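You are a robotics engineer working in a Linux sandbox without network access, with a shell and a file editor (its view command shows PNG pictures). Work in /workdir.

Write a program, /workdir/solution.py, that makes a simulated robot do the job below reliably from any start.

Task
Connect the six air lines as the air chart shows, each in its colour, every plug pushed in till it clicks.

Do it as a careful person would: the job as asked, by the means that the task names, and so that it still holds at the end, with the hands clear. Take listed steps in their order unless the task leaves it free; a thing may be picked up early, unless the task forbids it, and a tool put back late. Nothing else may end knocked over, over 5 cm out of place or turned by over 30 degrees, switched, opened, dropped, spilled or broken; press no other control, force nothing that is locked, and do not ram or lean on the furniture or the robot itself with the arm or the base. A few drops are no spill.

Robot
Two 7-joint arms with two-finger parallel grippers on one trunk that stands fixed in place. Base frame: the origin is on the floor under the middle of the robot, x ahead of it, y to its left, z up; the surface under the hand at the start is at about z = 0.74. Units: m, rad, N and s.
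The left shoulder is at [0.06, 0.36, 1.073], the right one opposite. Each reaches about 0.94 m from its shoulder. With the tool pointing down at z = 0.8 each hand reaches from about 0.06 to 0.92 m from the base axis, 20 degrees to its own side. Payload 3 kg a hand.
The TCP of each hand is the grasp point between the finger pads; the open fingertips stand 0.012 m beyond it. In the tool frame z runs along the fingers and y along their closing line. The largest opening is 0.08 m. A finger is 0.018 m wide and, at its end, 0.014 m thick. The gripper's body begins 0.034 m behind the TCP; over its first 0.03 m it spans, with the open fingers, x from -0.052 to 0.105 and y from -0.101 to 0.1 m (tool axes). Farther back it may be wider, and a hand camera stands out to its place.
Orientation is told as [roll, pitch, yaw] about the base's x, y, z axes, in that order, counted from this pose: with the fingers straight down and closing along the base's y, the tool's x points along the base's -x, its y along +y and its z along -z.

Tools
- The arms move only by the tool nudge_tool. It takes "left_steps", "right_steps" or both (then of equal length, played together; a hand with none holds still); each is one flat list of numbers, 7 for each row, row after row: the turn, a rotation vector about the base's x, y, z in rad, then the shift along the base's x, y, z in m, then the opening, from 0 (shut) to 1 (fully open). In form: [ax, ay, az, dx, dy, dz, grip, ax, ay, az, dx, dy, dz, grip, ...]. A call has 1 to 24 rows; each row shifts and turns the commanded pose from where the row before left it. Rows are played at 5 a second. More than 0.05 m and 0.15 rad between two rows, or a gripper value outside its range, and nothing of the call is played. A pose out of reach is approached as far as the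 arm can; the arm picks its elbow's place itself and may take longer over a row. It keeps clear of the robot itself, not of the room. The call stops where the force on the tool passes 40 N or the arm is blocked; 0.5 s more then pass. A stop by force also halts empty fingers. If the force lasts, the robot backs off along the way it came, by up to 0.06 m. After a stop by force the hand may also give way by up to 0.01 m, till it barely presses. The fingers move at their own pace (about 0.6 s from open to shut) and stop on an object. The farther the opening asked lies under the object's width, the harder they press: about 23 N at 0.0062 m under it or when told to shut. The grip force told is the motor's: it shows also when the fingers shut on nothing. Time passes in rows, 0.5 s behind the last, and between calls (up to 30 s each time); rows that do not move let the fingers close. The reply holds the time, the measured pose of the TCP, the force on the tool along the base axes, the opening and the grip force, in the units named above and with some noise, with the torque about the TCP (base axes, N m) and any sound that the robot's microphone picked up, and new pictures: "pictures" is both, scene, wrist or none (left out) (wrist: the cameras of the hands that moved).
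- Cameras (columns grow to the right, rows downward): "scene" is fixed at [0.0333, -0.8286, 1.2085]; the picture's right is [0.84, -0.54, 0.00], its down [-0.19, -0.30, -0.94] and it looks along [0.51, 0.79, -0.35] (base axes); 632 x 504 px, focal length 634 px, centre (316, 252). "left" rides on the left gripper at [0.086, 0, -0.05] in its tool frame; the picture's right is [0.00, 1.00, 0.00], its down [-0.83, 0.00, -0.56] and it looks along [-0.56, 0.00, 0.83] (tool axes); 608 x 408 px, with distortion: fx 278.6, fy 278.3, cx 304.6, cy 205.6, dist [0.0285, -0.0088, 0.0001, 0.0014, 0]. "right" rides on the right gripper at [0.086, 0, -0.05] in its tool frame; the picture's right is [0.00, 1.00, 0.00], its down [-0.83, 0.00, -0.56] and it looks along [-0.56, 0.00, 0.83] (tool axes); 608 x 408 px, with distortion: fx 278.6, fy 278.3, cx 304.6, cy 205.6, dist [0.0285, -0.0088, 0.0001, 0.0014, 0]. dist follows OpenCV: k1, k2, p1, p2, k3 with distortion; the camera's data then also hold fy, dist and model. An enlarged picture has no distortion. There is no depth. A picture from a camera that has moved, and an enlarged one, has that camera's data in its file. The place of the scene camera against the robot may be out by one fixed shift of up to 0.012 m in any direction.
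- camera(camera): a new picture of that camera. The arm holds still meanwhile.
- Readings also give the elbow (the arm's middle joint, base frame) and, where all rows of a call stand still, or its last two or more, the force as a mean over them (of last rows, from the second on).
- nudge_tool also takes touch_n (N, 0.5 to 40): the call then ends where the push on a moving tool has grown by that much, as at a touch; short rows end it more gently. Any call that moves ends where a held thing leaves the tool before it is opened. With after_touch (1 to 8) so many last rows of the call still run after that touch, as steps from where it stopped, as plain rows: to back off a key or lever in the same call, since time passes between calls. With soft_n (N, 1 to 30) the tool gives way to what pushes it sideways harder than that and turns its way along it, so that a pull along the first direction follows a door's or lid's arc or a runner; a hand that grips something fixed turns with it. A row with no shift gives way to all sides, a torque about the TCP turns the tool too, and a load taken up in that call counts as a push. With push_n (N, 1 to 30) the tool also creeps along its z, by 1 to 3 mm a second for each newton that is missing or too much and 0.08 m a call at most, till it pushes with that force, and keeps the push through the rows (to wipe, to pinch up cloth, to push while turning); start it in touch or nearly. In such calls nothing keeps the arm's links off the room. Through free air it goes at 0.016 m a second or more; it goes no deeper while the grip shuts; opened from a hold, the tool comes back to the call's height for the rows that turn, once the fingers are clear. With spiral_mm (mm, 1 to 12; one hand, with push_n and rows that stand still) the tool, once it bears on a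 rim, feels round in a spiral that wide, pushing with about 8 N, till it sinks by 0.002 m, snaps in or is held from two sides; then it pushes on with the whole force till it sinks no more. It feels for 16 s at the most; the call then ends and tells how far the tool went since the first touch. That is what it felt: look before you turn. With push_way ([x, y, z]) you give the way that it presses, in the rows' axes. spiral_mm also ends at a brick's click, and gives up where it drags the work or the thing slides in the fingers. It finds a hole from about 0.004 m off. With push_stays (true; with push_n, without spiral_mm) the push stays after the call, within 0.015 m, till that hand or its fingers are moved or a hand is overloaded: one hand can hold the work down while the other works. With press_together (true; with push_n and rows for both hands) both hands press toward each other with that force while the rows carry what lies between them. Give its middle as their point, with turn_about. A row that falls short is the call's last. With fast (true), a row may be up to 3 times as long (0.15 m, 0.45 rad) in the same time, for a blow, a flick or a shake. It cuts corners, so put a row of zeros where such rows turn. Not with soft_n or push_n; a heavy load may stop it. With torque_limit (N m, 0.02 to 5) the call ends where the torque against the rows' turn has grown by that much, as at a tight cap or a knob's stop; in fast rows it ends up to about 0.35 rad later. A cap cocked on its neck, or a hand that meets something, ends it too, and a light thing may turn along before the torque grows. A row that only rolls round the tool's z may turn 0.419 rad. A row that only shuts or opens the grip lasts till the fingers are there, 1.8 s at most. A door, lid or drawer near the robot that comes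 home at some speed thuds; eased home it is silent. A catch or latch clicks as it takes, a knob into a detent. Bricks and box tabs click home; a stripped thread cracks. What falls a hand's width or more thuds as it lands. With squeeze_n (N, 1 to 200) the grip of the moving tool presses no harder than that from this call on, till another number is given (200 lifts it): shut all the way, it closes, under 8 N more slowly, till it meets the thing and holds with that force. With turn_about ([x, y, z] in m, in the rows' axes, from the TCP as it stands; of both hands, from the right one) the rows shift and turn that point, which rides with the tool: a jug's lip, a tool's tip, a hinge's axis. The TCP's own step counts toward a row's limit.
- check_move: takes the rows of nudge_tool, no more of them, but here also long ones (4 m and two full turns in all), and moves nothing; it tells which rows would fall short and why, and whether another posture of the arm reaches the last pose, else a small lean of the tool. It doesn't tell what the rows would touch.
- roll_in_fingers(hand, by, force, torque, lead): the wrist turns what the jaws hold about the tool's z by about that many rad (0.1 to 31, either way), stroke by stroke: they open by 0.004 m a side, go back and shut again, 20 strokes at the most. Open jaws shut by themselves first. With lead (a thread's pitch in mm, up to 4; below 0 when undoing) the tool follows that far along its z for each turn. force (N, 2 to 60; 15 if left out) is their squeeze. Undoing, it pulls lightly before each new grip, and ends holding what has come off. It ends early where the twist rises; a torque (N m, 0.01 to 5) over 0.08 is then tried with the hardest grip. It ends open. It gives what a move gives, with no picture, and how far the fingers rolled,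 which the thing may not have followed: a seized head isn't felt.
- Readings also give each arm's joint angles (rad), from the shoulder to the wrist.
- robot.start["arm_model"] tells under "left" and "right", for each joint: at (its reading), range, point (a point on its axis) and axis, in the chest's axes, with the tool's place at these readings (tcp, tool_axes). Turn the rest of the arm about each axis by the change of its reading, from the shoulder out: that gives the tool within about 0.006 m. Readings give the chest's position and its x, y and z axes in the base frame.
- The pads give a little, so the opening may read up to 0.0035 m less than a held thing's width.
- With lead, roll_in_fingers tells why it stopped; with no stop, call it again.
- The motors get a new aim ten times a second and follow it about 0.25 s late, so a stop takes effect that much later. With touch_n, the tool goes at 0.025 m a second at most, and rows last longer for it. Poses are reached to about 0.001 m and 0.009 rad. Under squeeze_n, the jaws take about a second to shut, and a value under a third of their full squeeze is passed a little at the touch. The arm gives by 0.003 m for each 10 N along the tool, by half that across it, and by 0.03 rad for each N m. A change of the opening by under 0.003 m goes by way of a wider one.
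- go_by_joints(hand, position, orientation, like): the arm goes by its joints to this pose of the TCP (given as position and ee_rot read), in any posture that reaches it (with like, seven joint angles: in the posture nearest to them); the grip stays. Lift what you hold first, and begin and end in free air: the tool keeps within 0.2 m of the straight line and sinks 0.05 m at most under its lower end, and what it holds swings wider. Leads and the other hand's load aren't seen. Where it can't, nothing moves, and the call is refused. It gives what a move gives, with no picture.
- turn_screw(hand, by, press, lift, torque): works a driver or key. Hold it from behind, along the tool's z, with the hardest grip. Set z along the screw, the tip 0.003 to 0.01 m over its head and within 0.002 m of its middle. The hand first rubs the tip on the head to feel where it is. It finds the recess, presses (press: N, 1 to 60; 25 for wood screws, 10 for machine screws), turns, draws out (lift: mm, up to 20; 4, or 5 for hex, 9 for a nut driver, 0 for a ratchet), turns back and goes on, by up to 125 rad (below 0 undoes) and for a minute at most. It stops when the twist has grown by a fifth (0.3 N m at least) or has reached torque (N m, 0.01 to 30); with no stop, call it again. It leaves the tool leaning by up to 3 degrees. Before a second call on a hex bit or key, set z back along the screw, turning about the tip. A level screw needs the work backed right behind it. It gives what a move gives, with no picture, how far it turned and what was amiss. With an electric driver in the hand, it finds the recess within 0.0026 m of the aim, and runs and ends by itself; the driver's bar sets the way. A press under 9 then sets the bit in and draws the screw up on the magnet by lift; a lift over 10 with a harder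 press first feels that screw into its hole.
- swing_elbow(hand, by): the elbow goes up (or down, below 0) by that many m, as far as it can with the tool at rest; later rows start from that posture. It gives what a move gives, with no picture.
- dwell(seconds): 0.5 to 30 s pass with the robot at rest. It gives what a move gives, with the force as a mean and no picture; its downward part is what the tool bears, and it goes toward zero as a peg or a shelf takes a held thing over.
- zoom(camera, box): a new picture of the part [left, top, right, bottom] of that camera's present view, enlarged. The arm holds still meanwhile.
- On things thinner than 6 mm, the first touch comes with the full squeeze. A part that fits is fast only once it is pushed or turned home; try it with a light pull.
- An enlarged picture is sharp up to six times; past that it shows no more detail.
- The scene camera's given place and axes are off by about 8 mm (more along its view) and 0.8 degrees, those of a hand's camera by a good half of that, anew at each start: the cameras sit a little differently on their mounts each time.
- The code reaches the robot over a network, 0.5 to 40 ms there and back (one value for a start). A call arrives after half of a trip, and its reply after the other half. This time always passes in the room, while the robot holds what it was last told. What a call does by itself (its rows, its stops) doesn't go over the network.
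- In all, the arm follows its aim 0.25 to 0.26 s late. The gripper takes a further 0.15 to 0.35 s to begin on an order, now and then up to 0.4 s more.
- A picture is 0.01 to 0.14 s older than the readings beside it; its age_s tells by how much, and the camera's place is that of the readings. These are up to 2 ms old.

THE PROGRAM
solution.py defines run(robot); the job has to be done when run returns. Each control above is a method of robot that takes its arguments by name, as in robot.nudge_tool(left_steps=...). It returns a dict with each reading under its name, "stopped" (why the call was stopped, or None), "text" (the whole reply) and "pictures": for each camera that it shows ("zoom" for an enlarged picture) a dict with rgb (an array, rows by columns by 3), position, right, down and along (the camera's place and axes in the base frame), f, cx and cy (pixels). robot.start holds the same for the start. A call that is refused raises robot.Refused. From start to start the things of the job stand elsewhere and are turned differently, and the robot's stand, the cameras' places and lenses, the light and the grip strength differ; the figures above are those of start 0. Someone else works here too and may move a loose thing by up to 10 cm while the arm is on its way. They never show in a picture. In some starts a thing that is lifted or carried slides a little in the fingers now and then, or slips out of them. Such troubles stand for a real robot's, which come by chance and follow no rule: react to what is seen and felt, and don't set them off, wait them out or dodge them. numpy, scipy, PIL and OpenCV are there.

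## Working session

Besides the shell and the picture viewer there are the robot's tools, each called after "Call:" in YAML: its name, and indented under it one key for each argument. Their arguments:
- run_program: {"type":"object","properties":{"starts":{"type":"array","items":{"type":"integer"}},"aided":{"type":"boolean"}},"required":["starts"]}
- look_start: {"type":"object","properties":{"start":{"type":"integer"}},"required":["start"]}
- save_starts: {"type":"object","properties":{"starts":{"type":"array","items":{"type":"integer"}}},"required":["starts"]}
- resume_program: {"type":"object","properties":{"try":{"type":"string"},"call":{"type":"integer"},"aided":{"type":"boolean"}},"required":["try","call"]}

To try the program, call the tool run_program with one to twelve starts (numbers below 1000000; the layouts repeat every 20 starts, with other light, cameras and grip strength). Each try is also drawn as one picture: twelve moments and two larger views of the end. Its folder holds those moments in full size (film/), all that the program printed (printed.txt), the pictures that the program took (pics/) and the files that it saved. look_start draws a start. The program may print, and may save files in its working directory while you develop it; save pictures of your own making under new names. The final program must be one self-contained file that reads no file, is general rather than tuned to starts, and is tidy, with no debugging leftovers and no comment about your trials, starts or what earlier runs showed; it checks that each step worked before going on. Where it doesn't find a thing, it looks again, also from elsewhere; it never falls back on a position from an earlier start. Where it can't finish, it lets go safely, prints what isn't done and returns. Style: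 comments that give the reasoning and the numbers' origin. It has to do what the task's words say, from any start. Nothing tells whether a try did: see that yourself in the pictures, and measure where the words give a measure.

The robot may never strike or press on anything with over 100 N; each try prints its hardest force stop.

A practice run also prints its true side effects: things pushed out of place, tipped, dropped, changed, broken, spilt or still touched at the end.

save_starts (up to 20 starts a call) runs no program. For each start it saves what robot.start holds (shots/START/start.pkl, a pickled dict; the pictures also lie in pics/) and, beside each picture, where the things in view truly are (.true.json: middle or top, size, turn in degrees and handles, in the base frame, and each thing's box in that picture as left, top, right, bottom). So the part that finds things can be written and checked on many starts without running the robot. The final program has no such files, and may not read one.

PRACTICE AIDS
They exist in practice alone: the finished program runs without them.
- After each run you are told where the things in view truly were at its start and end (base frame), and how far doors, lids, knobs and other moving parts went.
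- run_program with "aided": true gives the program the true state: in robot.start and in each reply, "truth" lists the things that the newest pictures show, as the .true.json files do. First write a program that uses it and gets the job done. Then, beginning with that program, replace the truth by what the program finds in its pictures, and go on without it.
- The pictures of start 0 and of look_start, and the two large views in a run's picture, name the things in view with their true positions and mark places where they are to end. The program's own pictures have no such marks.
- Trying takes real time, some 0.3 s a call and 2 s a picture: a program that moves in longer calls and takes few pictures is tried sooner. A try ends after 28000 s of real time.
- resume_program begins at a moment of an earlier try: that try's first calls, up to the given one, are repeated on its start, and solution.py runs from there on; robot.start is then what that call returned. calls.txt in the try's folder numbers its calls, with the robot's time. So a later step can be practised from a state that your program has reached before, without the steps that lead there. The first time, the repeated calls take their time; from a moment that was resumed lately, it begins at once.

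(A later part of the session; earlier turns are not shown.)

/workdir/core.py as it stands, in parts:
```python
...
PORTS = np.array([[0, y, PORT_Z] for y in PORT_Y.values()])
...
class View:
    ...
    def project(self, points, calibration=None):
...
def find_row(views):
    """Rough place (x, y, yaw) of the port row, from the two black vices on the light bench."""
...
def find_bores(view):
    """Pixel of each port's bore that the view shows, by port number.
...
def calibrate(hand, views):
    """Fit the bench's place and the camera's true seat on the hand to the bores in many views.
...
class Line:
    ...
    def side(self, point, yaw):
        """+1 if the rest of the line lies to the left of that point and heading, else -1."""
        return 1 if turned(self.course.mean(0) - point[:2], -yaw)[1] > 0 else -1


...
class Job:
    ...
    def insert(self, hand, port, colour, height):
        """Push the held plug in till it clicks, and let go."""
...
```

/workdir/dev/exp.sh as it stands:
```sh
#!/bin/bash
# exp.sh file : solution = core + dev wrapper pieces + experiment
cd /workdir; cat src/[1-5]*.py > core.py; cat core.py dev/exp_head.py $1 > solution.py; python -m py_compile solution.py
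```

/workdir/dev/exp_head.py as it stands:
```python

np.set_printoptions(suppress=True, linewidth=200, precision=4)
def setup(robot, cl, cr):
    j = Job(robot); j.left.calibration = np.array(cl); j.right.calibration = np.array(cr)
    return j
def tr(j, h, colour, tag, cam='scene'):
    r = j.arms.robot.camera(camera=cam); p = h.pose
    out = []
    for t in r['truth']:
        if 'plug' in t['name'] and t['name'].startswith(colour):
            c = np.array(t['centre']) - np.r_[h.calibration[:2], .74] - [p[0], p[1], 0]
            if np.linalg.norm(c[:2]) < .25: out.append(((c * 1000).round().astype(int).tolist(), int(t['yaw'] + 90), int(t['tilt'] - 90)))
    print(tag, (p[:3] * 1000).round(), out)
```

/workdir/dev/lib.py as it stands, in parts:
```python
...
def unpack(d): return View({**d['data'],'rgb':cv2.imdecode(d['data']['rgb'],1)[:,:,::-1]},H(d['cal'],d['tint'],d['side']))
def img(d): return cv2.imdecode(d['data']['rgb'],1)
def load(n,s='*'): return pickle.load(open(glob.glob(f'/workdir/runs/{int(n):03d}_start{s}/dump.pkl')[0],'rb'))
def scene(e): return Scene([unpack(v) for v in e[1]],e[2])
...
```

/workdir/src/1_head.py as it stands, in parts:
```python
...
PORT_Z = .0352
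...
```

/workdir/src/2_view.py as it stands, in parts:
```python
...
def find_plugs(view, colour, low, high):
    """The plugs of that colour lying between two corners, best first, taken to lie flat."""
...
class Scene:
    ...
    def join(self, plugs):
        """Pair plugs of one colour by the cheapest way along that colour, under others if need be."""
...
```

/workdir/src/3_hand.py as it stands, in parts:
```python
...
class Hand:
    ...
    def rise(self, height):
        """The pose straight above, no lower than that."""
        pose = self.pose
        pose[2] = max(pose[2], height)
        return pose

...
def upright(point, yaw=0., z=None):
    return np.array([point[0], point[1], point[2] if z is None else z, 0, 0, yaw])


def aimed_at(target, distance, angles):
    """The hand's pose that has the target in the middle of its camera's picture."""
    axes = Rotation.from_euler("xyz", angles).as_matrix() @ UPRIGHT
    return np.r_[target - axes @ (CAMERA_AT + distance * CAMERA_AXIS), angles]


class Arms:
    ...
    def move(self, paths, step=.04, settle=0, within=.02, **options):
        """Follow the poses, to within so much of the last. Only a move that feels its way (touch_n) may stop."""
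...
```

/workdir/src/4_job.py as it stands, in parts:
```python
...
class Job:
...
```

Call:
run_program:
  starts: [46,56,51,50,42,45]

```text
start 46: the program ran to its end; ended at 775 s after 333 calls; force stops 0; side effects: none; picture: runs/019_start46/film.png
truly, at the start (base frame, m): blue air line middle [0.279, 0.044, 0.746]; blue air plug middle [0.371, 0.062, 0.747], turned -105.0 degrees; blue air plug middle [0.365, 0.011, 0.747], turned -84.0 degrees; red air line middle [0.381, 0.289, 0.744]; red air plug middle [0.48, 0.302, 0.747], turned -109.0 degrees; red air plug middle [0.451, 0.217, 0.747], turned -109.0 degrees; green air line middle [0.329, 0.095, 0.744]; green air plug middle [0.421, 0.134, 0.747], turned -94.0 degrees; green air plug middle [0.415, 0.044, 0.747], turned -94.0 degrees; red air line middle [0.319, -0.342, 0.744]; red air plug middle [0.373, -0.257, 0.747], turned -59.0 degrees; red air plug middle [0.419, -0.335, 0.747], turned -59.0 degrees; green air line middle [0.301, -0.49, 0.744]; green air plug middle [0.357, -0.407, 0.747], turned -61.0 degrees; green air plug middle [0.401, -0.486, 0.747], turned -61.0 degrees; yellow air line middle [0.406, -0.069, 0.744]
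truly, at the end (base frame, m): blue air line middle [0.403, 0.21, 0.769]; blue air plug middle [0.492, 0.25, 0.776], turned -90.0 degrees; blue air plug middle [0.492, 0.169, 0.776], turned -90.0 degrees; red air line middle [0.404, 0.083, 0.769]; red air plug middle [0.492, 0.135, 0.776], turned -90.0 degrees; red air plug middle [0.492, 0.029, 0.776], turned -90.0 degrees; green air line middle [0.404, 0.044, 0.771]; green air plug middle [0.492, 0.101, 0.776], turned -90.0 degrees; green air plug middle [0.492, -0.015, 0.776], turned -91.0 degrees; red air line middle [0.408, -0.26, 0.767]; red air plug middle [0.492, -0.185, 0.776], turned -89.0 degrees; red air plug middle [0.492, -0.335, 0.775], turned -91.0 degrees; green air line middle [0.402, -0.264, 0.771]; green air plug middle [0.492, -0.229, 0.776], turned -90.0 degrees; green air plug middle [0.492, -0.301, 0.776], turned -90.0 degrees; yellow air line middle [0.403, -0.409, 0.77]
Trying again: a finger came down on something beside the red line.
All six lines are connected.

start 56: the program ran to its end; ended at 866 s after 350 calls; force stops 0; side effects: none; picture: runs/019_start56/film.png
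truly, at the start (base frame, m): blue air line middle [0.251, 0.19, 0.744]; blue air plug middle [0.349, 0.206, 0.748], turned -108.0 degrees; blue air plug middle [0.322, 0.119, 0.747], turned -109.0 degrees; red air line middle [0.321, 0.312, 0.744]; red air plug middle [0.389, 0.385, 0.747], turned -70.0 degrees; red air plug middle [0.42, 0.3, 0.747], turned -70.0 degrees; green air line middle [0.368, 0.2, 0.744]; green air plug middle [0.467, 0.217, 0.747], turned -107.0 degrees; green air plug middle [0.44, 0.131, 0.747], turned -107.0 degrees; red air line middle [0.284, -0.157, 0.744]; red air plug middle [0.363, -0.095, 0.747], turned -78.0 degrees; red air plug middle [0.381, -0.183, 0.747], turned -78.0 degrees; green air line middle [0.357, -0.339, 0.744]; green air plug middle [0.457, -0.333, 0.747], turned -114.0 degrees; green air plug middle [0.42, -0.416, 0.747], turned -114.0 degrees; yellow air line middle [0.352, -0.053, 0.748]
truly, at the end (base frame, m): blue air line middle [0.403, 0.31, 0.769]; blue air plug middle [0.492, 0.35, 0.776], turned -90.0 degrees; blue air plug middle [0.492, 0.269, 0.776], turned -90.0 degrees; red air line middle [0.404, 0.182, 0.766]; red air plug middle [0.492, 0.235, 0.776], turned -90.0 degrees; red air plug middle [0.492, 0.129, 0.776], turned -90.0 degrees; green air line middle [0.404, 0.143, 0.77]; green air plug middle [0.492, 0.201, 0.776], turned -90.0 degrees; green air plug middle [0.492, 0.085, 0.776], turned -90.0 degrees; red air line middle [0.408, -0.16, 0.767]; red air plug middle [0.492, -0.085, 0.776], turned -89.0 degrees; red air plug middle [0.492, -0.235, 0.776], turned -91.0 degrees; green air line middle [0.402, -0.165, 0.771]; green air plug middle [0.492, -0.129, 0.776], turned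 -90.0 degrees; green air plug middle [0.492, -0.201, 0.776], turned -90.0 degrees; yellow air line middle [0.403, -0.315, 0.772]
All six lines are connected.

start 51: the program ran to its end; ended at 634 s after 296 calls; force stops 0; side effects: none; picture: runs/019_start51/film.png
truly, at the start (base frame, m): blue air line middle [0.353, 0.103, 0.744]; blue air plug middle [0.453, 0.097, 0.747], turned -121.0 degrees; blue air plug middle [0.407, 0.019, 0.747], turned -120.0 degrees; red air line middle [0.401, 0.245, 0.744]; red air plug middle [0.48, 0.305, 0.747], turned -79.0 degrees; red air plug middle [0.498, 0.217, 0.747], turned -80.0 degrees; green air line middle [0.426, 0.218, 0.746]; green air plug middle [0.51, 0.27, 0.747], turned -86.0 degrees; green air plug middle [0.521, 0.181, 0.747], turned -86.0 degrees; red air line middle [0.408, -0.199, 0.744]; red air plug middle [0.501, -0.161, 0.747], turned -94.0 degrees; red air plug middle [0.494, -0.25, 0.747], turned -94.0 degrees; green air line middle [0.338, -0.401, 0.744]; green air plug middle [0.414, -0.335, 0.747], turned -76.0 degrees; green air plug middle [0.436, -0.422, 0.747], turned -76.0 degrees; yellow air line middle [0.421, -0.035, 0.75]
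truly, at the end (base frame, m): blue air line middle [0.453, 0.31, 0.768]; blue air plug middle [0.542, 0.35, 0.776], turned -90.0 degrees; blue air plug middle [0.542, 0.269, 0.775], turned -90.0 degrees; red air line middle [0.454, 0.182, 0.767]; red air plug middle [0.542, 0.235, 0.776], turned -90.0 degrees; red air plug middle [0.542, 0.129, 0.776], turned -90.0 degrees; green air line middle [0.454, 0.143, 0.769]; green air plug middle [0.542, 0.201, 0.776], turned -90.0 degrees; green air plug middle [0.542, 0.085, 0.776], turned -90.0 degrees; red air line middle [0.458, -0.16, 0.767]; red air plug middle [0.542, -0.085, 0.776], turned -89.0 degrees; red air plug middle [0.542, -0.235, 0.776], turned -90.0 degrees; green air line middle [0.452, -0.165, 0.771]; green air plug middle [0.542, -0.129, 0.776], turned -90.0 degrees; green air plug middle [0.542, -0.201, 0.776], turned -90.0 degrees; yellow air line middle [0.453, -0.316, 0.776]
All six lines are connected.

start 50: the program ran to its end; ended at 786 s after 354 calls; force stops 1, the hardest at 40 N; side effects: none; picture: runs/019_start50/film.png
truly, at the start (base frame, m): blue air line middle [0.326, 0.041, 0.745]; blue air plug middle [0.42, 0.073, 0.747], turned -98.0 degrees; blue air plug middle [0.41, -0.007, 0.747], turned -92.0 degrees; red air line middle [0.451, 0.424, 0.744]; red air plug middle [0.55, 0.411, 0.747], turned -124.0 degrees; red air plug middle [0.5, 0.336, 0.747], turned -124.0 degrees; green air line middle [0.422, 0.106, 0.744]; green air plug middle [0.517, 0.142, 0.747], turned -96.0 degrees; green air plug middle [0.504, 0.052, 0.747], turned -96.0 degrees; red air line middle [0.406, -0.186, 0.744]; red air plug middle [0.482, -0.121, 0.747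], turned -76.0 degrees; red air plug middle [0.504, -0.208, 0.747], turned -76.0 degrees; green air line middle [0.353, -0.415, 0.744]; green air plug middle [0.448, -0.382, 0.747], turned -98.0 degrees; green air plug middle [0.435, -0.472, 0.747], turned -98.0 degrees; yellow air line middle [0.356, -0.108, 0.746]
truly, at the end (base frame, m): blue air line middle [0.453, 0.26, 0.77]; blue air plug middle [0.542, 0.3, 0.776], turned -90.0 degrees; blue air plug middle [0.542, 0.219, 0.776], turned -90.0 degrees; red air line middle [0.454, 0.133, 0.766]; red air plug middle [0.542, 0.185, 0.776], turned -91.0 degrees; red air plug middle [0.542, 0.079, 0.776], turned -90.0 degrees; green air line middle [0.454, 0.093, 0.77]; green air plug middle [0.542, 0.151, 0.776], turned -90.0 degrees; green air plug middle [0.542, 0.035, 0.776], turned -90.0 degrees; red air line middle [0.458, -0.21, 0.766]; red air plug middle [0.542, -0.135, 0.776], turned -89.0 degrees; red air plug middle [0.542, -0.285, 0.776], turned -91.0 degrees; green air line middle [0.452, -0.215, 0.77]; green air plug middle [0.542, -0.179, 0.776], turned -90.0 degrees; green air plug middle [0.542, -0.251, 0.775], turned -90.0 degrees; yellow air line middle [0.453, -0.359, 0.768]
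Trying again: the fingers did not close on the green line alone.
All six lines are connected.

start 42: the program ran to its end; ended at 692 s after 316 calls; force stops 0; side effects: none; picture: runs/019_start42/film.png
truly, at the start (base frame, m): blue air line middle [0.513, 0.108, 0.744]; blue air plug middle [0.599, 0.16, 0.747], turned -86.0 degrees; blue air plug middle [0.606, 0.07, 0.747], turned -86.0 degrees; red air line middle [0.545, 0.487, 0.744]; red air plug middle [0.641, 0.513, 0.747], turned -102.0 degrees; red air plug middle [0.623, 0.425, 0.747], turned -101.0 degrees; green air line middle [0.43, 0.385, 0.744]; green air plug middle [0.53, 0.398, 0.747], turned -110.0 degrees; green air plug middle [0.499, 0.313, 0.747], turned -110.0 degrees; red air line middle [0.403, -0.057, 0.743]; red air plug middle [0.499, -0.028, 0.748], turned -100.0 degrees; red air plug middle [0.483, -0.118, 0.747], turned -101.0 degrees; green air line middle [0.509, -0.224, 0.744]; green air plug middle [0.59, -0.165, 0.747], turned -81.0 degrees; green air plug middle [0.604, -0.254, 0.747], turned -81.0 degrees; yellow air line middle [0.513, -0.04, 0.744]
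truly, at the end (base frame, m): blue air line middle [0.553, 0.36, 0.77]; blue air plug middle [0.642, 0.4, 0.776], turned -90.0 degrees; blue air plug middle [0.642, 0.319, 0.776], turned -90.0 degrees; red air line middle [0.554, 0.233, 0.766]; red air plug middle [0.642, 0.285, 0.776], turned -90.0 degrees; red air plug middle [0.642, 0.179, 0.776], turned -90.0 degrees; green air line middle [0.554, 0.193, 0.769]; green air plug middle [0.642, 0.251, 0.776], turned -90.0 degrees; green air plug middle [0.642, 0.135, 0.776], turned -90.0 degrees; red air line middle [0.558, -0.11, 0.767]; red air plug middle [0.642, -0.035, 0.776], turned -89.0 degrees; red air plug middle [0.642, -0.185, 0.776], turned -91.0 degrees; green air line middle [0.552, -0.115, 0.771]; green air plug middle [0.642, -0.079, 0.776], turned -90.0 degrees; green air plug middle [0.642, -0.151, 0.776], turned -90.0 degrees; yellow air line middle [0.553, -0.259, 0.77]
All six lines are connected.

start 45: the program ran to its end; ended at 597 s after 282 calls; force stops 0; side effects: none; picture: runs/019_start45/film.png
truly, at the start (base frame, m): blue air line middle [0.318, 0.028, 0.744]; blue air plug middle [0.401, 0.084, 0.747], turned -83.0 degrees; blue air plug middle [0.412, -0.006, 0.747], turned -83.0 degrees; red air line middle [0.406, 0.384, 0.744]; red air plug middle [0.506, 0.378, 0.747], turned -120.0 degrees; red air plug middle [0.461, 0.3, 0.747], turned -120.0 degrees; green air line middle [0.396, 0.186, 0.744]; green air plug middle [0.479, 0.242, 0.747], turned -83.0 degrees; green air plug middle [0.49, 0.152, 0.747], turned -83.0 degrees; red air line middle [0.365, -0.222, 0.744]; red air plug middle [0.452, -0.174, 0.747], turned -88.0 degrees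; red air plug middle [0.455, -0.264, 0.747], turned -88.0 degrees; green air line middle [0.413, -0.494, 0.744]; green air plug middle [0.492, -0.432, 0.747], turned -79.0 degrees; green air plug middle [0.509, -0.521, 0.747], turned -79.0 degrees; yellow air line middle [0.434, -0.115, 0.744]
truly, at the end (base frame, m): blue air line middle [0.453, 0.21, 0.768]; blue air plug middle [0.542, 0.25, 0.776], turned -90.0 degrees; blue air plug middle [0.542, 0.169, 0.775], turned -89.0 degrees; red air line middle [0.454, 0.082, 0.765]; red air plug middle [0.542, 0.135, 0.776], turned -90.0 degrees; red air plug middle [0.542, 0.029, 0.776], turned -90.0 degrees; green air line middle [0.454, 0.043, 0.77]; green air plug middle [0.542, 0.101, 0.776], turned -90.0 degrees; green air plug middle [0.542, -0.015, 0.776], turned -90.0 degrees; red air line middle [0.458, -0.26, 0.767]; red air plug middle [0.542, -0.185, 0.776], turned -89.0 degrees; red air plug middle [0.542, -0.335, 0.776], turned -91.0 degrees; green air line middle [0.452, -0.264, 0.771]; green air plug middle [0.542, -0.229, 0.776], turned -90.0 degrees; green air plug middle [0.542, -0.301, 0.776], turned -90.0 degrees; yellow air line middle [0.453, -0.409, 0.769]
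All six lines are connected.
```

```bash
cd /workdir; grep -B7 -A5 MISHAP runs/019_start50/log.txt | cut -c1-330 | grep -v "^       time_s"; echo ======; grep -B4 -A4 MISHAP runs/019_start46/log.txt | cut -c1-260 | grep -v "^       time_s"; echo; for s in 46 56 51 50 42 45; do echo "$s lays $(grep -c '  lay' runs/019_start$s/log.txt) soft $(grep -c soft_n runs/019_start$s/log.txt) draw $(grep -c draw_back runs/019_start$s/log.txt) unwind $(grep -c UNWIND runs/019_start$s/log.txt) short-looks $(grep LOOK runs/019_start$s/log.txt | grep -vc 'shown 12')"; grep -h "^joints" runs/019_start$s/log.txt | tr -d ' '; done; grep -h "^cal" runs/019_start{46,56}/log.txt; grep -hE "located.*, -?([3-9]|[1-9][0-9]), 0\.[0-9]*\) dump" runs/019_*/log.txt | cut -c1-100
```

```text
  hose green [-0.1525 -0.195   0.003 ] -0.777 0.101 [-0.1532 -0.1957  0.003 ] dump 55
   call 267 ['stopped in row 9 (right hand): touch; '] {'touch_n': 4} F [-1.1, 1.1, 0.5] w 0.0174 [-152.2 -198.3   12.8    2.     0.  -770.4]
  took call 269 right [-152.2 -198.3   12.8    2.     0.  -770.4] w 0.0049 [] dump 56
LOOK call 275 t 612.0 dump 57 shown 12 in 9 g*(-105,-280,-55) | y(-94,-470,-2)(-94,-554,0)
  located ('g', [-104.7, -280.2, 6.0], -55, 1, 0.002) dump 58 []
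   call 280 ['stopped in row 10 (right hand): touch; '] {'touch_n': 4} F [0.4, -0.2, 0.1] w 0.0242 [-110.6 -273.2   12.7    0.     0.  -960.4]
   call 281 ['stopped in row 1 (right hand): the force on the tool passed its limit at 40 N (the readings are from after the stop); '] {} F [-0.1, 0.2, -0.4] w 0.0189 [-110.3 -272.9   12.9    4.     2.  -960.4]
MISHAP call 282 the fingers did not close on the green line alone 
LOOK call 286 t 639.3 dump 59 shown 12 in 9 g*(-105,-280,-54) | y(-95,-470,-2)(-95,-554,0)
  draw_back
  hose green [-0.1308 -0.2445  0.003 ] -0.9537 0.031 [-0.13   -0.2439  0.003 ] dump 60
  took call 292 right [-128.7 -244.3   13.8    5.    -2.  -957.4] w 0.005 [] dump 61
======
cal right True [ 0.5038 -0.0994  0.7399 -0.0055 -0.002   0.0008  0.0025  0.0037  0.0021  0.    ]
LOOK call 11 t 39.3 dump 3 shown 12 in 0 r(-22,400,-19)(-51,315,-19) | r(-130,-158,31)(-84,-235,31) | g(-146,-308,29)(-103,-387,29) | g(-81,232,-4)(-88,142,-4)<b | b(-130,160,-14)(-136,109,5) | y(-45,-54,-31)(-8,30,147)
  located ('r', [-23.7, 402.4, 5.5], -19, 1, 0.001) dump 4 []
   call 16 ['stopped in row 4 (left hand): touch; '] {'touch_n': 4} F [-0.5, -0.3, 0.0] w 0.0245 [ -32.2  405.1   25.8   -2.    -2.  -322.8]
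MISHAP call 16 a finger came down on something beside the red line 
LOOK call 22 t 75.8 dump 5 shown 12 in 0 r(-23,401,-19)(-52,316,-18) | r(-130,-159,30)(-84,-236,31) | g(-146,-308,28)(-102,-386,29) | g(-82,233,-4)(-88,142,-4)<b | b(-131,160,-13)(-136,110,5) | y(-44,-55,-31)(-8,30,146)
  located ('r', [-51.6, 317.0, 5.4], -19, 1, 0.001) dump 6 []
  took call 29 left [ -60.7  320.1   13.     3.     0.  -327.8] w 0.0118 [] dump 7

46 lays 4 soft 0 draw 1 unwind 0 short-looks 4
jointsmin[[-0.4,-0.7,-0.1,1.8,-0.8,0.1,-1.7],[-2.6,-1.4,-0.3,2.0,-0.6,-0.1,-1.8]]max[[0.7,0.8,1.1,2.9,0.3,1.5,1.5],[0.3,0.5,2.3,3.0,1.9,1.7,1.4]]
56 lays 5 soft 0 draw 1 unwind 0 short-looks 11
jointsmin[[-0.2,-1.1,-2.7,1.8,-1.4,-0.1,-2.3],[-2.3,-0.8,-0.2,2.0,-1.1,0.0,-0.6]]max[[2.3,0.8,0.3,3.0,1.1,1.7,1.2],[0.5,0.5,2.5,3.0,1.6,1.5,2.1]]
51 lays 3 soft 0 draw 1 unwind 0 short-looks 0
jointsmin[[-0.1,-0.6,-0.5,1.5,-0.7,0.1,-0.7],[-2.3,-0.8,-0.1,1.8,-1.1,0.1,-0.7]]max[[0.8,0.8,0.3,2.8,0.5,1.5,1.3],[0.4,0.7,2.4,2.9,1.5,1.5,1.7]]
50 lays 5 soft 1 draw 2 unwind 0 short-looks 0
jointsmin[[-0.3,-0.5,-0.3,1.7,-0.7,0.1,-1.8],[-2.5,-0.6,-0.2,2.0,-1.4,0.0,-0.7]]max[[0.6,0.8,0.6,2.8,0.3,1.5,1.3],[0.2,0.9,2.7,2.9,1.4,1.6,1.9]]
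42 lays 5 soft 0 draw 0 unwind 1 short-looks 0
jointsmin[[-0.9,-0.2,-0.7,1.3,-1.1,-0.2,-1.9],[-0.9,-0.2,-0.6,1.5,-1.1,-0.1,-1.6]]max[[0.9,1.1,0.9,2.6,0.6,1.5,1.1],[0.8,0.8,1.1,2.6,0.2,1.5,1.5]]
45 lays 2 soft 1 draw 1 unwind 0 short-looks 0
jointsmin[[-0.3,-0.6,-0.1,1.6,-0.7,0.1,-0.6],[-2.4,-0.8,-0.1,2.0,-1.1,-0.0,-0.9]]max[[0.5,0.7,0.7,2.8,0.2,1.5,1.4],[0.2,0.7,2.5,2.9,1.6,1.5,1.6]]
cal left True [ 0.5027 -0.0999  0.741  -0.0042  0.0001  0.0014 -0.0001  0.0045 -0.002  -0.0049]
cal right True [ 0.5038 -0.0994  0.7399 -0.0055 -0.002   0.0008  0.0025  0.0037  0.0021  0.    ]
cal left True [ 0.5022  0.0004  0.7412 -0.0009 -0.0016 -0.0013  0.0051 -0.0032 -0.0053 -0.0031]
cal right True [ 0.5031 -0.0002  0.7403 -0.0019  0.0037 -0.0007 -0.0068  0.0028  0.0065 -0.0051]
  located ('y', [-66.4, 44.7, 7.9], 21, 6, 0.003) dump 18 []
  located ('y', [-19.5, -466.4, 9.0], 4, 7, 0.003) dump 56 []
```

```bash
cd /workdir; python - <<'P'
import re,glob,numpy as np
for run in ('016','017','019'):
  for f in sorted(glob.glob(f'runs/{run}_start*/log.txt')):
    L=open(f).read().split('\n'); z=[];t=[];cal=[]
    for i,l in enumerate(L):
        if l.startswith('cal'): cal.append(float(l.split('[')[1].split()[2]))
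        m=re.match(r'\s+took call \d+ (\w+) \[([^\]]*)\]',l)
        if m:
            zz=float(m.group(2).split()[2])+(cal[m.group(1)=='right']-.74)*1000
            (t if "'touch_n': 4" in L[i-1] else z).append(round(zz,1))
    if z: print(f[5:16],'cal',[round((c-.74)*1000,1) for c in cal],'free n=%d %.1f..%.1f mean %.1f'%(len(z),min(z),max(z),np.mean(z)),'touch',t)
P
```

```text
016_start0/ cal [1.4, 0.6] free n=17 13.0..15.7 mean 14.2 touch []
016_start3/ cal [1.9, 0.7] free n=14 13.0..16.9 mean 14.6 touch []
016_start4/ cal [1.7, 0.2] free n=17 12.4..16.9 mean 14.5 touch []
016_start5/ cal [0.5, 0.2] free n=13 12.4..15.3 mean 13.6 touch [12.1]
016_start7/ cal [2.3, 2.7, 1.9, 0.9] free n=18 13.2..17.8 mean 15.6 touch []
016_start8/ cal [1.1, 0.8, 0.2, 1.8, 0.9] free n=16 13.1..15.1 mean 14.0 touch []
016_start9/ cal [1.1, 0.7] free n=17 13.0..14.8 mean 13.7 touch []
017_start30 cal [2.3, 1.5] free n=23 13.7..16.7 mean 15.3 touch []
017_start31 cal [0.8, 0.4] free n=21 12.4..15.4 mean 14.0 touch [12.2]
017_start32 cal [1.2, 0.8] free n=14 13.3..16.0 mean 14.2 touch [12.3]
017_start33 cal [1.4, 1.4] free n=15 13.0..16.0 mean 14.6 touch []
017_start34 cal [2.3, 1.6] free n=14 13.6..17.9 mean 15.2 touch []
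017_start35 cal [1.2, 0.3] free n=14 12.7..15.5 mean 14.0 touch [12.3, 12.3]
017_start36 cal [1.1, 1.8] free n=18 12.5..16.3 mean 14.6 touch []
017_start37 cal [0.8, 0.4] free n=17 13.0..14.4 mean 13.6 touch []
017_start38 cal [2.4, 1.2] free n=16 13.8..17.5 mean 15.2 touch []
017_start39 cal [0.0, 0.9, 0.1] free n=15 12.0..15.1 mean 13.5 touch []
017_start41 cal [1.3, 0.3] free n=16 12.4..17.0 mean 14.5 touch [12.3]
019_start42 cal [1.3, 1.1] free n=17 12.7..15.8 mean 14.3 touch []
019_start45 cal [1.0, 0.2] free n=10 12.3..16.4 mean 14.2 touch [12.3, 12.3, 12.2, 12.4, 12.3]
019_start46 cal [1.0, -0.1] free n=16 12.7..14.3 mean 13.6 touch [12.3]
019_start50 cal [1.4, -0.5] free n=18 12.3..15.5 mean 13.6 touch [12.3]
019_start51 cal [0.6, 1.1] free n=16 12.4..15.0 mean 14.2 touch []
019_start56 cal [1.2, 0.3] free n=16 12.2..15.6 mean 13.7 touch [12.5, 12.4]
```

```bash
cd /workdir; for f in 016_start7 016_start8 017_start39; do grep -E "^(row|cal)" runs/$f/log.txt; done; grep -hE "^row" runs/01[679]_*/log.txt | tr -s ' ' | tr '\n' ' '; cat > dev/t_cal.py <<'P'
import sys; sys.path.insert(0,'/workdir/dev')
from lib import *
import core
def test(run,s):
    D=load(run,s); row=None
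    for i,e in enumerate(D[:9]):
        if e[0]=='row':
            vs=[unpack(d) for d in e[1]]
            for v in vs: v.hand.calibration=np.r_[0,0,.74,np.zeros(7)]
            row=find_row(vs)
        if e[0]=='cal':
            vs=[unpack(d) for d in e[1]]; h=vs[0].hand
            for v in vs: v.hand=h
            h.calibration=np.r_[row[0],row[1],.74,row[2],np.zeros(6)]
            ok=calibrate(h,vs); B=[find_bores(v) for v in vs]
            r=np.concatenate([(v.project(PORTS[list(b)])-list(b.values())).ravel() for v,b in zip(vs,B) if b])
            print(run,s,i,h.side[0],ok,[len(b) for b in B],'inl %.2f'%np.mean(np.abs(r)<.6),'med %.2f'%np.median(np.abs(r)),(h.calibration*1000).round(1)[:7])
for a in sys.argv[1:]: test(*a.split(':'))
P
echo; python dev/t_cal.py 16:7 16:8 17:39 19:46 19:56 19:50
```

```text
row [0.65  0.045 0.   ]
cal left False [ 0.6529  0.0488  0.7423 -0.0032  0.0019  0.0033  0.0005 -0.0011 -0.0032  0.0013]
row [0.655 0.045 0.05 ]
cal left False [ 0.6541  0.0485  0.7427  0.0023 -0.0002  0.0043 -0.0002  0.0017  0.0036 -0.0022]
row [0.66  0.055 0.   ]
cal left True [ 0.6538  0.0493  0.7419  0.0018  0.0011  0.0037  0.0001  0.002   0.0009 -0.0018]
cal right True [ 0.6529  0.0503  0.7409 -0.0004  0.0046  0.004  -0.0014  0.0091  0.0039  0.0053]
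row [0.65 0.   0.  ]
cal left False [ 0.6514 -0.0002  0.7411 -0.0058  0.0027  0.0023 -0.0095  0.0078 -0.0102  0.0053]
row [0.655 0.005 0.025]
cal left True [ 0.6529  0.      0.7408  0.0014  0.0016  0.0023 -0.0095  0.0086 -0.002  -0.0008]
cal right False [ 0.6546  0.0011  0.7402 -0.0077 -0.0037 -0.0021 -0.0078 -0.0058 -0.007   0.0099]
row [ 0.66   0.    -0.025]
cal left True [ 0.653  -0.0013  0.7418 -0.0021  0.0016  0.004  -0.0094  0.01   -0.007   0.0012]
cal right True [ 0.6527 -0.0001  0.7409  0.0007 -0.0076 -0.0019 -0.008  -0.0078  0.0053  0.0069]
row [ 0.715  0.235 -0.25 ]
cal left False [ 0.715  0.235  0.74  -0.25   0.     0.     0.     0.     0.     0.   ]
row [ 0.705 -0.02   0.025]
cal left True [ 0.7014  0.0011  0.7409 -0.0012  0.0003 -0.0026  0.0018  0.0056  0.0058  0.0062]
cal right True [ 0.7021 -0.0002  0.7401  0.0011  0.0036 -0.001  -0.001   0.0045  0.0017 -0.0003]
row [ 0.56 -0.11 0. ] row [ 0.6 -0.055 0. ] row [ 0.66 -0.055 0. ] row [ 0.56 -0.115 0.025] row [ 0.52 -0.11 0. ] row [0.65 0.045 0. ] row [0.655 0.045 0.05 ] row [0.66 0.055 0. ] row [0.65 0. 0. ] row [0.655 0.005 0.025] row [ 0.66 0. -0.025] row [ 0.71 -0.115 0.025] row [ 0.515 -0.11 0.025] row [ 0.55 -0.045 0.025] row [ 0.56 -0.005 0. ] row [ 0.61 -0.11 0.025] row [ 0.66 -0.16 0. ] row [ 0.605 -0.06 -0.025] row [ 0.615 -0.05 0. ] row [ 0.515 -0.005 0. ] row [0.61 0. 0. ] row [ 0.56 -0.11 0. ] row [ 0.715 0.235 -0.25 ] row [ 0.705 -0.02 0.025] row [ 0.605 -0.01 0. ] row [0.65 0.04 0. ] row [ 0.55 -0.11 0. ] row [ 0.51 -0.11 0.025] row [ 0.56 -0.055 -0.025] row [ 0.555 -0.005 0.025] row [0.515 0.005 0.025] 
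16 7 1 l True [6, 6, 5, 6, 5, 6] inl 0.81 med 0.15 [652.7  48.8 742.3  -3.8   1.9   3.2   0.5]
16 7 3 l False [6, 6, 5, 6, 6, 6] inl 0.80 med 0.13 [654.   48.5 742.7   2.1  -0.1   4.3  -0.2]
16 7 5 l True [6, 6, 5, 6, 6, 6] inl 0.91 med 0.12 [653.8  49.3 741.9   1.8   1.1   3.6   0.1]
16 7 6 r True [6, 6, 5, 6, 5, 6] inl 0.97 med 0.08 [652.8  50.3 740.9  -0.2   4.6   4.   -1.4]
16 8 1 l False [6, 6, 5, 6, 5, 6] inl 0.79 med 0.14 [651.5  -0.2 741.1  -5.6   2.7   2.3  -9.5]
16 8 3 l True [6, 6, 6, 6, 5, 6] inl 0.89 med 0.12 [652.9   0.  740.8   1.4   1.6   2.3  -9.5]
16 8 4 r False [6, 6, 5, 6, 6, 6] inl 0.71 med 0.22 [654.5   1.1 740.2  -7.6  -3.7  -2.1  -7.8]
16 8 6 l True [6, 6, 6, 6, 4, 6] inl 0.93 med 0.09 [652.9  -1.3 741.7  -2.4   1.6   3.9  -9.4]
16 8 7 r True [6, 6, 5, 6, 6, 6] inl 0.84 med 0.12 [652.7  -0.1 740.8   0.6  -7.6  -1.9  -8. ]Traceback (most recent call last):
  File "/workdir/dev/t_cal.py", line 18, in <module>
    for a in sys.argv[1:]: test(*a.split(':'))
                           ~~~~^^^^^^^^^^^^^^^
  File "/workdir/dev/t_cal.py", line 16, in test
    r=np.concatenate([(v.project(PORTS[list(b)])-list(b.values())).ravel() for v,b in zip(vs,B) if b])
ValueError: need at least one array to concatenate
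```

```bash
cd /workdir; python - <<'P'
import sys; sys.path.insert(0,'dev')
from lib import *
for run,s,i in ((16,8,4),(16,8,1),(16,7,3)):
    e=load(run,s)[i]; vs=[unpack(d) for d in e[1]]
    print(run,s,i)
    for v in vs:
        b=find_bores(v); r=v.project(PORTS[list(b)])-list(b.values())
        print('  age %.2f'%v.data['age_s'],list(b),'du',r[:,0].round(1),'dv',r[:,1].round(1))
D=load(17,39); a=np.hstack([img(d) for d in D[0][1]]); cv2.imwrite('v/w.png',a)
P
```

```text
16 8 4
  age 0.12 [6, 7, 8, 9, 10, 11] du [-0.2 -0.4 -0.7 -0.7 -0.7 -0.3] dv [-1.1 -1.2 -1.3 -1.3 -1.4 -1.6]
  age 0.14 [6, 7, 8, 9, 10, 11] du [-1.3 -1.6 -1.6 -1.4 -1.2 -0.2] dv [-0.1 -0.1 -0.   0.   0.1  0.2]
  age 0.12 [7, 8, 9, 10, 11] du [-0.  -0.6 -0.7 -0.9  0.2] dv [ 0.1  0.1  0.  -0.1 -0.1]
  age 0.12 [6, 7, 8, 9, 10, 11] du [ 0.6  0.2 -0.  -0.   0.1  0.8] dv [ 0.2  0.  -0.  -0.   0.1  0.4]
  age 0.12 [6, 7, 8, 9, 10, 11] du [ 0.7  0.  -0.1 -0.1  0.   0.3] dv [-0.  -0.1 -0.3 -0.4 -0.6 -0.6]
  age 0.13 [6, 7, 8, 9, 10, 11] du [0.3 0.1 0.  0.1 0.1 0.6] dv [ 0.2  0.3  0.3  0.2  0.1 -0.1]
16 8 1
  age 0.13 [0, 1, 2, 3, 4, 5] du [1.  0.7 0.7 0.6 0.6 0.8] dv [-0.1 -0.  -0.   0.1  0.   0. ]
  age 0.11 [0, 1, 2, 3, 4, 5] du [0.2 0.1 0.1 0.1 0.1 0.1] dv [-1.5 -1.  -0.8 -0.6 -0.2  0.1]
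  age 0.11 [1, 2, 3, 4, 5] du [-0.3 -0.3 -0.2  0.1  0.6] dv [-0.  -0.   0.   0.1  0.1]
  age 0.11 [0, 1, 2, 3, 4, 5] du [-0.1 -0.4 -0.6 -0.8 -1.1 -1.3] dv [ 0.1 -0.  -0.1 -0.1 -0.2 -0.3]
  age 0.12 [0, 1, 2, 3, 4] du [ 0.1 -0.1 -0.1 -0.1 -0.1] dv [-0.  -0.  -0.  -0.  -0.2]
  age 0.12 [0, 1, 2, 3, 4, 5] du [-0.1 -0.1 -0.1 -0.1 -0.1 -0.1] dv [0.2 0.3 0.4 0.4 0.5 0.6]
16 7 3
  age 0.09 [0, 1, 2, 3, 4, 5] du [ 0.1  0.   0.1 -0.1 -0.1 -0.3] dv [-0.1 -0.1 -0.1 -0.2 -0.2 -0.1]
  age 0.08 [0, 1, 2, 3, 4, 5] du [-0.8 -0.3 -0.2 -0.1  0.3  0.4] dv [0.1 0.1 0.  0.1 0.1 0. ]
  age 0.08 [1, 2, 3, 4, 5] du [ 0.1 -0.   0.  -0.2 -0.7] dv [ 0.  -0.1  0.1 -0.1 -0.1]
  age 0.08 [0, 1, 2, 3, 4, 5] du [1.6 1.6 1.8 1.8 2.2 2.5] dv [0.1 0.  0.1 0.2 0.2 0.3]
  age 0.10 [0, 1, 2, 3, 4, 5] du [-0.1  0.2  0.1  0.1 -0.2 -0.2] dv [-0.  -0.1 -0.1 -0.1 -0.2 -0.1]
  age 0.09 [0, 1, 2, 3, 4, 5] du [-0.1  0.   0.   0.1  0.  -0. ] dv [1.9 1.7 1.7 1.6 1.5 1.5]
```

View /workdir/v/w.png

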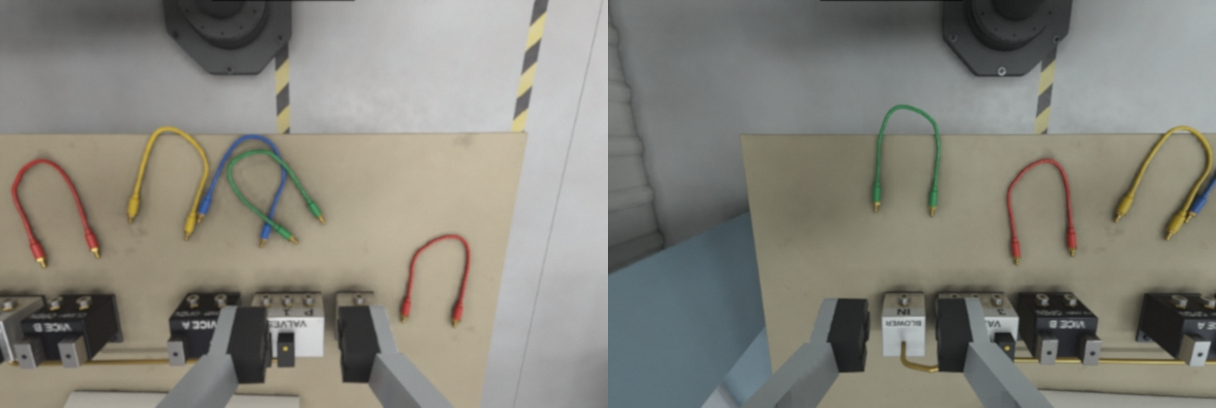

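```bash
cd /workdir; cat > dev/e6.py <<'P'
def run(robot):
    f=open('log.txt','w')
    j=Job(robot); A=j.arms
    for h in j.hands: h.calibration[:2]=(.652,0)
    def pose(): return np.array([h.pose for h in j.hands])
    def watch(tag):
        out=[]
        for k in range(7):
            p=pose(); t=A.readings['time_s']
            if k%2 or True: A.readings=robot.dwell(seconds=.5)
            d=pose()-p
            out.append('%.1fs %.1f/%.0f %.1f/%.0f'%(A.readings['time_s']-t,np.linalg.norm(d[0,:3])*1e3,np.linalg.norm(d[0,3:])*1e3,np.linalg.norm(d[1,:3])*1e3,np.linalg.norm(d[1,3:])*1e3))
        print(tag,' | '.join(out),file=f,flush=True)
    A.move({h:[h.rise(.3),(-.09,.28*h.outward,.32,0,.38,0)] for h in j.hands},within=9,settle=1); watch('look')
    for distance, *angles in ((.25, 0, -.1, 0), (.17, 0, -.55, 0), (.2, .35, -.3, .5),(.2, -.35, -.35, .45), (.2, -.35, -.3, -.5), (.2, .35, -.35, -.45)):
        A.move({h: [aimed_at(np.array([0, .22 * h.outward, PORT_Z]), distance, angles)] for h in j.hands}, within=9,settle=1); watch(angles)
    for p in ((-.1,.3,.18),(-.1,.3,.11),(-.1,.24,.11),(-.1,.24,.085)):
        A.move({h:[upright((p[0],p[1]*h.outward,p[2]))] for h in j.hands},settle=1); watch(p)
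    t=A.readings['time_s']; r=robot.camera(camera='left'); print(list(r),r.get('time_s',0)-t,file=f)
P
dev/exp.sh dev/e6.py
```

```text
(no output)
```

Call:
run_program:
  starts: [8]
  aided: true

```text
start 8: the program ran to its end; ended at 100 s after 89 calls; force stops 0; side effects: none; picture: runs/020_start8/film.png
truly, at the start (base frame, m): blue air line middle [0.434, 0.019, 0.744]; blue air plug middle [0.488, 0.103, 0.747], turned -59.0 degrees; blue air plug middle [0.534, 0.026, 0.747], turned -59.0 degrees; red air line middle [0.511, 0.453, 0.744]; red air plug middle [0.611, 0.451, 0.747], turned -118.0 degrees; red air plug middle [0.569, 0.371, 0.747], turned -118.0 degrees; green air line middle [0.442, 0.254, 0.744]; green air plug middle [0.5, 0.336, 0.747], turned -62.0 degrees; green air plug middle [0.542, 0.256, 0.747], turned -62.0 degrees; red air line middle [0.45, -0.242, 0.744]; red air plug middle [0.508, -0.161, 0.747], turned -62.0 degrees; red air plug middle [0.55, -0.241, 0.747], turned -62.0 degrees; green air line middle [0.49, -0.334, 0.744]; green air plug middle [0.59, -0.328, 0.747], turned -114.0 degrees; green air plug middle [0.554, -0.41, 0.747], turned -114.0 degrees; yellow air line middle [0.521, 0.057, 0.749]
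truly, at the end (base frame, m): blue air plug middle [0.488, 0.103, 0.747], turned -59.0 degrees; red air line middle [0.511, 0.453, 0.744]; red air plug middle [0.611, 0.451, 0.747], turned -118.0 degrees; red air plug middle [0.569, 0.371, 0.747], turned -118.0 degrees; green air line middle [0.442, 0.254, 0.744]; green air plug middle [0.5, 0.336, 0.747], turned -62.0 degrees; green air plug middle [0.542, 0.256, 0.747], turned -62.0 degrees; red air line middle [0.45, -0.242, 0.744]; red air plug middle [0.508, -0.161, 0.747], turned -62.0 degrees; red air plug middle [0.55, -0.241, 0.747], turned -62.0 degrees; green air line middle [0.49, -0.334, 0.744]; green air plug middle [0.59, -0.328, 0.747], turned -114.0 degrees; green air plug middle [0.554, -0.41, 0.747], turned -114.0 degrees; yellow air line middle [0.521, 0.057, 0.749]; yellow air plug middle [0.613, 0.101, 0.747], turned -95.0 degrees; air chart middle [0.923, 0.049, 0.873], turned -98.0 degrees
```

```bash
cd /workdir; cat runs/020_start8/log.txt | cut -c1-400
```

```text
look 1.0s 0.3/0 0.2/0 | 1.1s 0.0/0 0.1/0 | 1.0s 0.0/0 0.0/0 | 1.0s 0.0/0 0.1/0 | 1.0s 0.0/0 0.1/0 | 1.1s 0.0/0 0.1/0 | 1.0s 0.0/0 0.1/0
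[0, -0.1, 0] 1.1s 0.2/0 0.1/1 | 1.0s 0.1/0 0.1/0 | 1.0s 0.1/0 0.0/0 | 1.0s 0.1/0 0.0/0 | 1.1s 0.0/0 0.0/0 | 1.0s 0.0/0 0.0/0 | 1.0s 0.0/0 0.0/0
[0, -0.55, 0] 1.0s 0.2/2 0.3/1 | 1.0s 0.1/0 0.1/0 | 1.0s 0.0/0 0.1/0 | 1.1s 0.0/0 0.0/0 | 1.0s 0.1/0 0.1/0 | 1.0s 0.1/0 0.1/0 | 1.0s 0.0/0 0.0/0
[0.35, -0.3, 0.5] 1.0s 0.1/2 0.1/1 | 1.1s 0.0/0 0.1/0 | 1.0s 0.0/0 0.0/0 | 1.0s 0.1/0 0.1/0 | 1.0s 0.0/0 0.1/0 | 1.1s 0.0/0 0.1/0 | 1.0s 0.0/0 0.1/0
[-0.35, -0.35, 0.45] 1.1s 0.1/3 0.1/2 | 1.0s 0.0/0 0.1/0 | 1.0s 0.0/0 0.0/0 | 1.0s 0.0/0 0.0/0 | 1.1s 0.0/0 0.0/0 | 1.0s 0.0/0 0.0/0 | 1.0s 0.0/0 0.0/0
[-0.35, -0.3, -0.5] 1.0s 0.4/1 0.9/2 | 1.0s 0.0/0 0.0/0 | 1.0s 0.0/0 0.0/0 | 1.1s 0.1/0 0.0/0 | 1.0s 0.1/1 0.0/0 | 1.0s 0.1/1 0.0/0 | 1.0s 0.0/0 0.1/0
[0.35, -0.35, -0.45] 1.0s 0.3/2 0.8/2 | 1.0s 0.0/0 0.1/0 | 1.0s 0.0/0 0.1/0 | 1.1s 0.0/0 0.0/0 | 1.0s 0.0/0 0.0/0 | 1.0s 0.0/0 0.0/0 | 1.1s 0.0/0 0.0/0
(-0.1, 0.3, 0.18) 1.1s 0.3/2 0.1/2 | 1.0s 0.1/0 0.0/0 | 1.0s 0.0/0 0.0/0 | 1.0s 0.0/0 0.0/0 | 1.0s 0.0/0 0.0/0 | 1.1s 0.0/0 0.0/0 | 1.0s 0.0/0 0.0/0
(-0.1, 0.3, 0.11) 1.1s 0.2/0 0.1/1 | 1.0s 0.0/0 0.1/0 | 1.0s 0.0/0 0.1/0 | 1.1s 0.1/2 0.1/0 | 1.0s 0.1/2 0.1/0 | 1.0s 0.0/0 0.1/0 | 1.0s 0.0/0 0.0/0
(-0.1, 0.24, 0.11) 1.0s 0.2/0 0.1/2 | 1.0s 0.0/0 0.0/0 | 1.0s 0.0/0 0.1/0 | 1.1s 0.0/0 0.0/0 | 1.0s 0.0/0 0.0/0 | 1.0s 0.0/0 0.1/0 | 1.0s 0.0/0 0.1/0
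(-0.1, 0.24, 0.085) 1.0s 0.2/0 0.2/0 | 1.0s 0.0/0 0.1/0 | 1.0s 0.0/0 0.0/0 | 1.1s 0.0/0 0.0/0 | 1.0s 0.0/0 0.0/0 | 1.0s 0.0/0 0.0/0 | 1.1s 0.1/0 0.0/0
['stopped', 'text', 'taken', 'truth', 'pictures'] -99.7
```

```bash
cd /workdir; grep -E "LOOK" runs/019_start46/log.txt | sed -E 's/.*(dump [0-9]+ shown [0-9]+ in [0-9]+).*(y[*(][^|]*).*/\1 \2/' | head -14; python - <<'P'
import sys; sys.path.insert(0,'dev')
from lib import *
D=load(19,46); s=scene(D[3])
for k,v in enumerate(s.views): print([(p.centre.round(3),int(np.degrees(p.yaw)),round(p.misfit,3)) for p in find_plugs(v,'yellow',(-.2,-.12),(.1,.12))])
ims=[]
for v in s.views:
    u=v.project(np.array([-.04,0,0])).astype(int); u=np.clip(u,[75,60],[533,348]); ims.append(cv2.resize(v.rgb[u[1]-60:u[1]+60,u[0]-75:u[0]+75,::-1].astype(np.uint8),None,fx=3.5,fy=3.5))
cv2.imwrite('v/w.png',np.hstack(ims))
P
```

```text
dump 3 shown 12 in 0 y(-45,-54,-31)(-8,30,147)
dump 5 shown 12 in 0 y(-44,-55,-31)(-8,30,146)
dump 8 shown 12 in 0 y(-44,-55,-32)(-10,31,146)
dump 11 shown 11 in 0 y(-45,-54,-31)(-122,64,-150)
dump 14 shown 11 in 0 y(-45,-54,-31)
dump 18 shown 11 in 1 y(-45,-54,-31)(-8,31,144)
dump 22 shown 11 in 2 y(-45,-54,-31)(-130,58,-142)
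dump 25 shown 12 in 2 y(-13,-468,-3)(-23,-549,0)
dump 29 shown 12 in 3 y(-13,-469,-3)(-23,-549,0)
dump 33 shown 12 in 4 y(-13,-469,-5)(-23,-549,0)
dump 37 shown 12 in 5 y(-13,-468,-3)(-23,-549,0)
dump 41 shown 12 in 6 y(-13,-469,-3)(-23,-549,0)
dump 45 shown 12 in 7 y(-12,-469,-5)(-23,-549,0)
dump 49 shown 12 in 8 y(-13,-469,-4)(-23,-549,0)
[(array([-0.043, -0.054,  0.006]), -31, np.float64(0.02)), (array([0.003, 0.024, 0.006]), -30, np.float64(0.021)), (array([-0.008,  0.03 ,  0.006]), 147, np.float64(0.125)), (array([-0.117,  0.067,  0.006]), -156, np.float64(0.207)), (array([-0.06 , -0.042,  0.006]), 142, np.float64(0.212))]
[(array([0.001, 0.023, 0.006]), -32, np.float64(0.018)), (array([-0.045, -0.054,  0.006]), -31, np.float64(0.021))]
```

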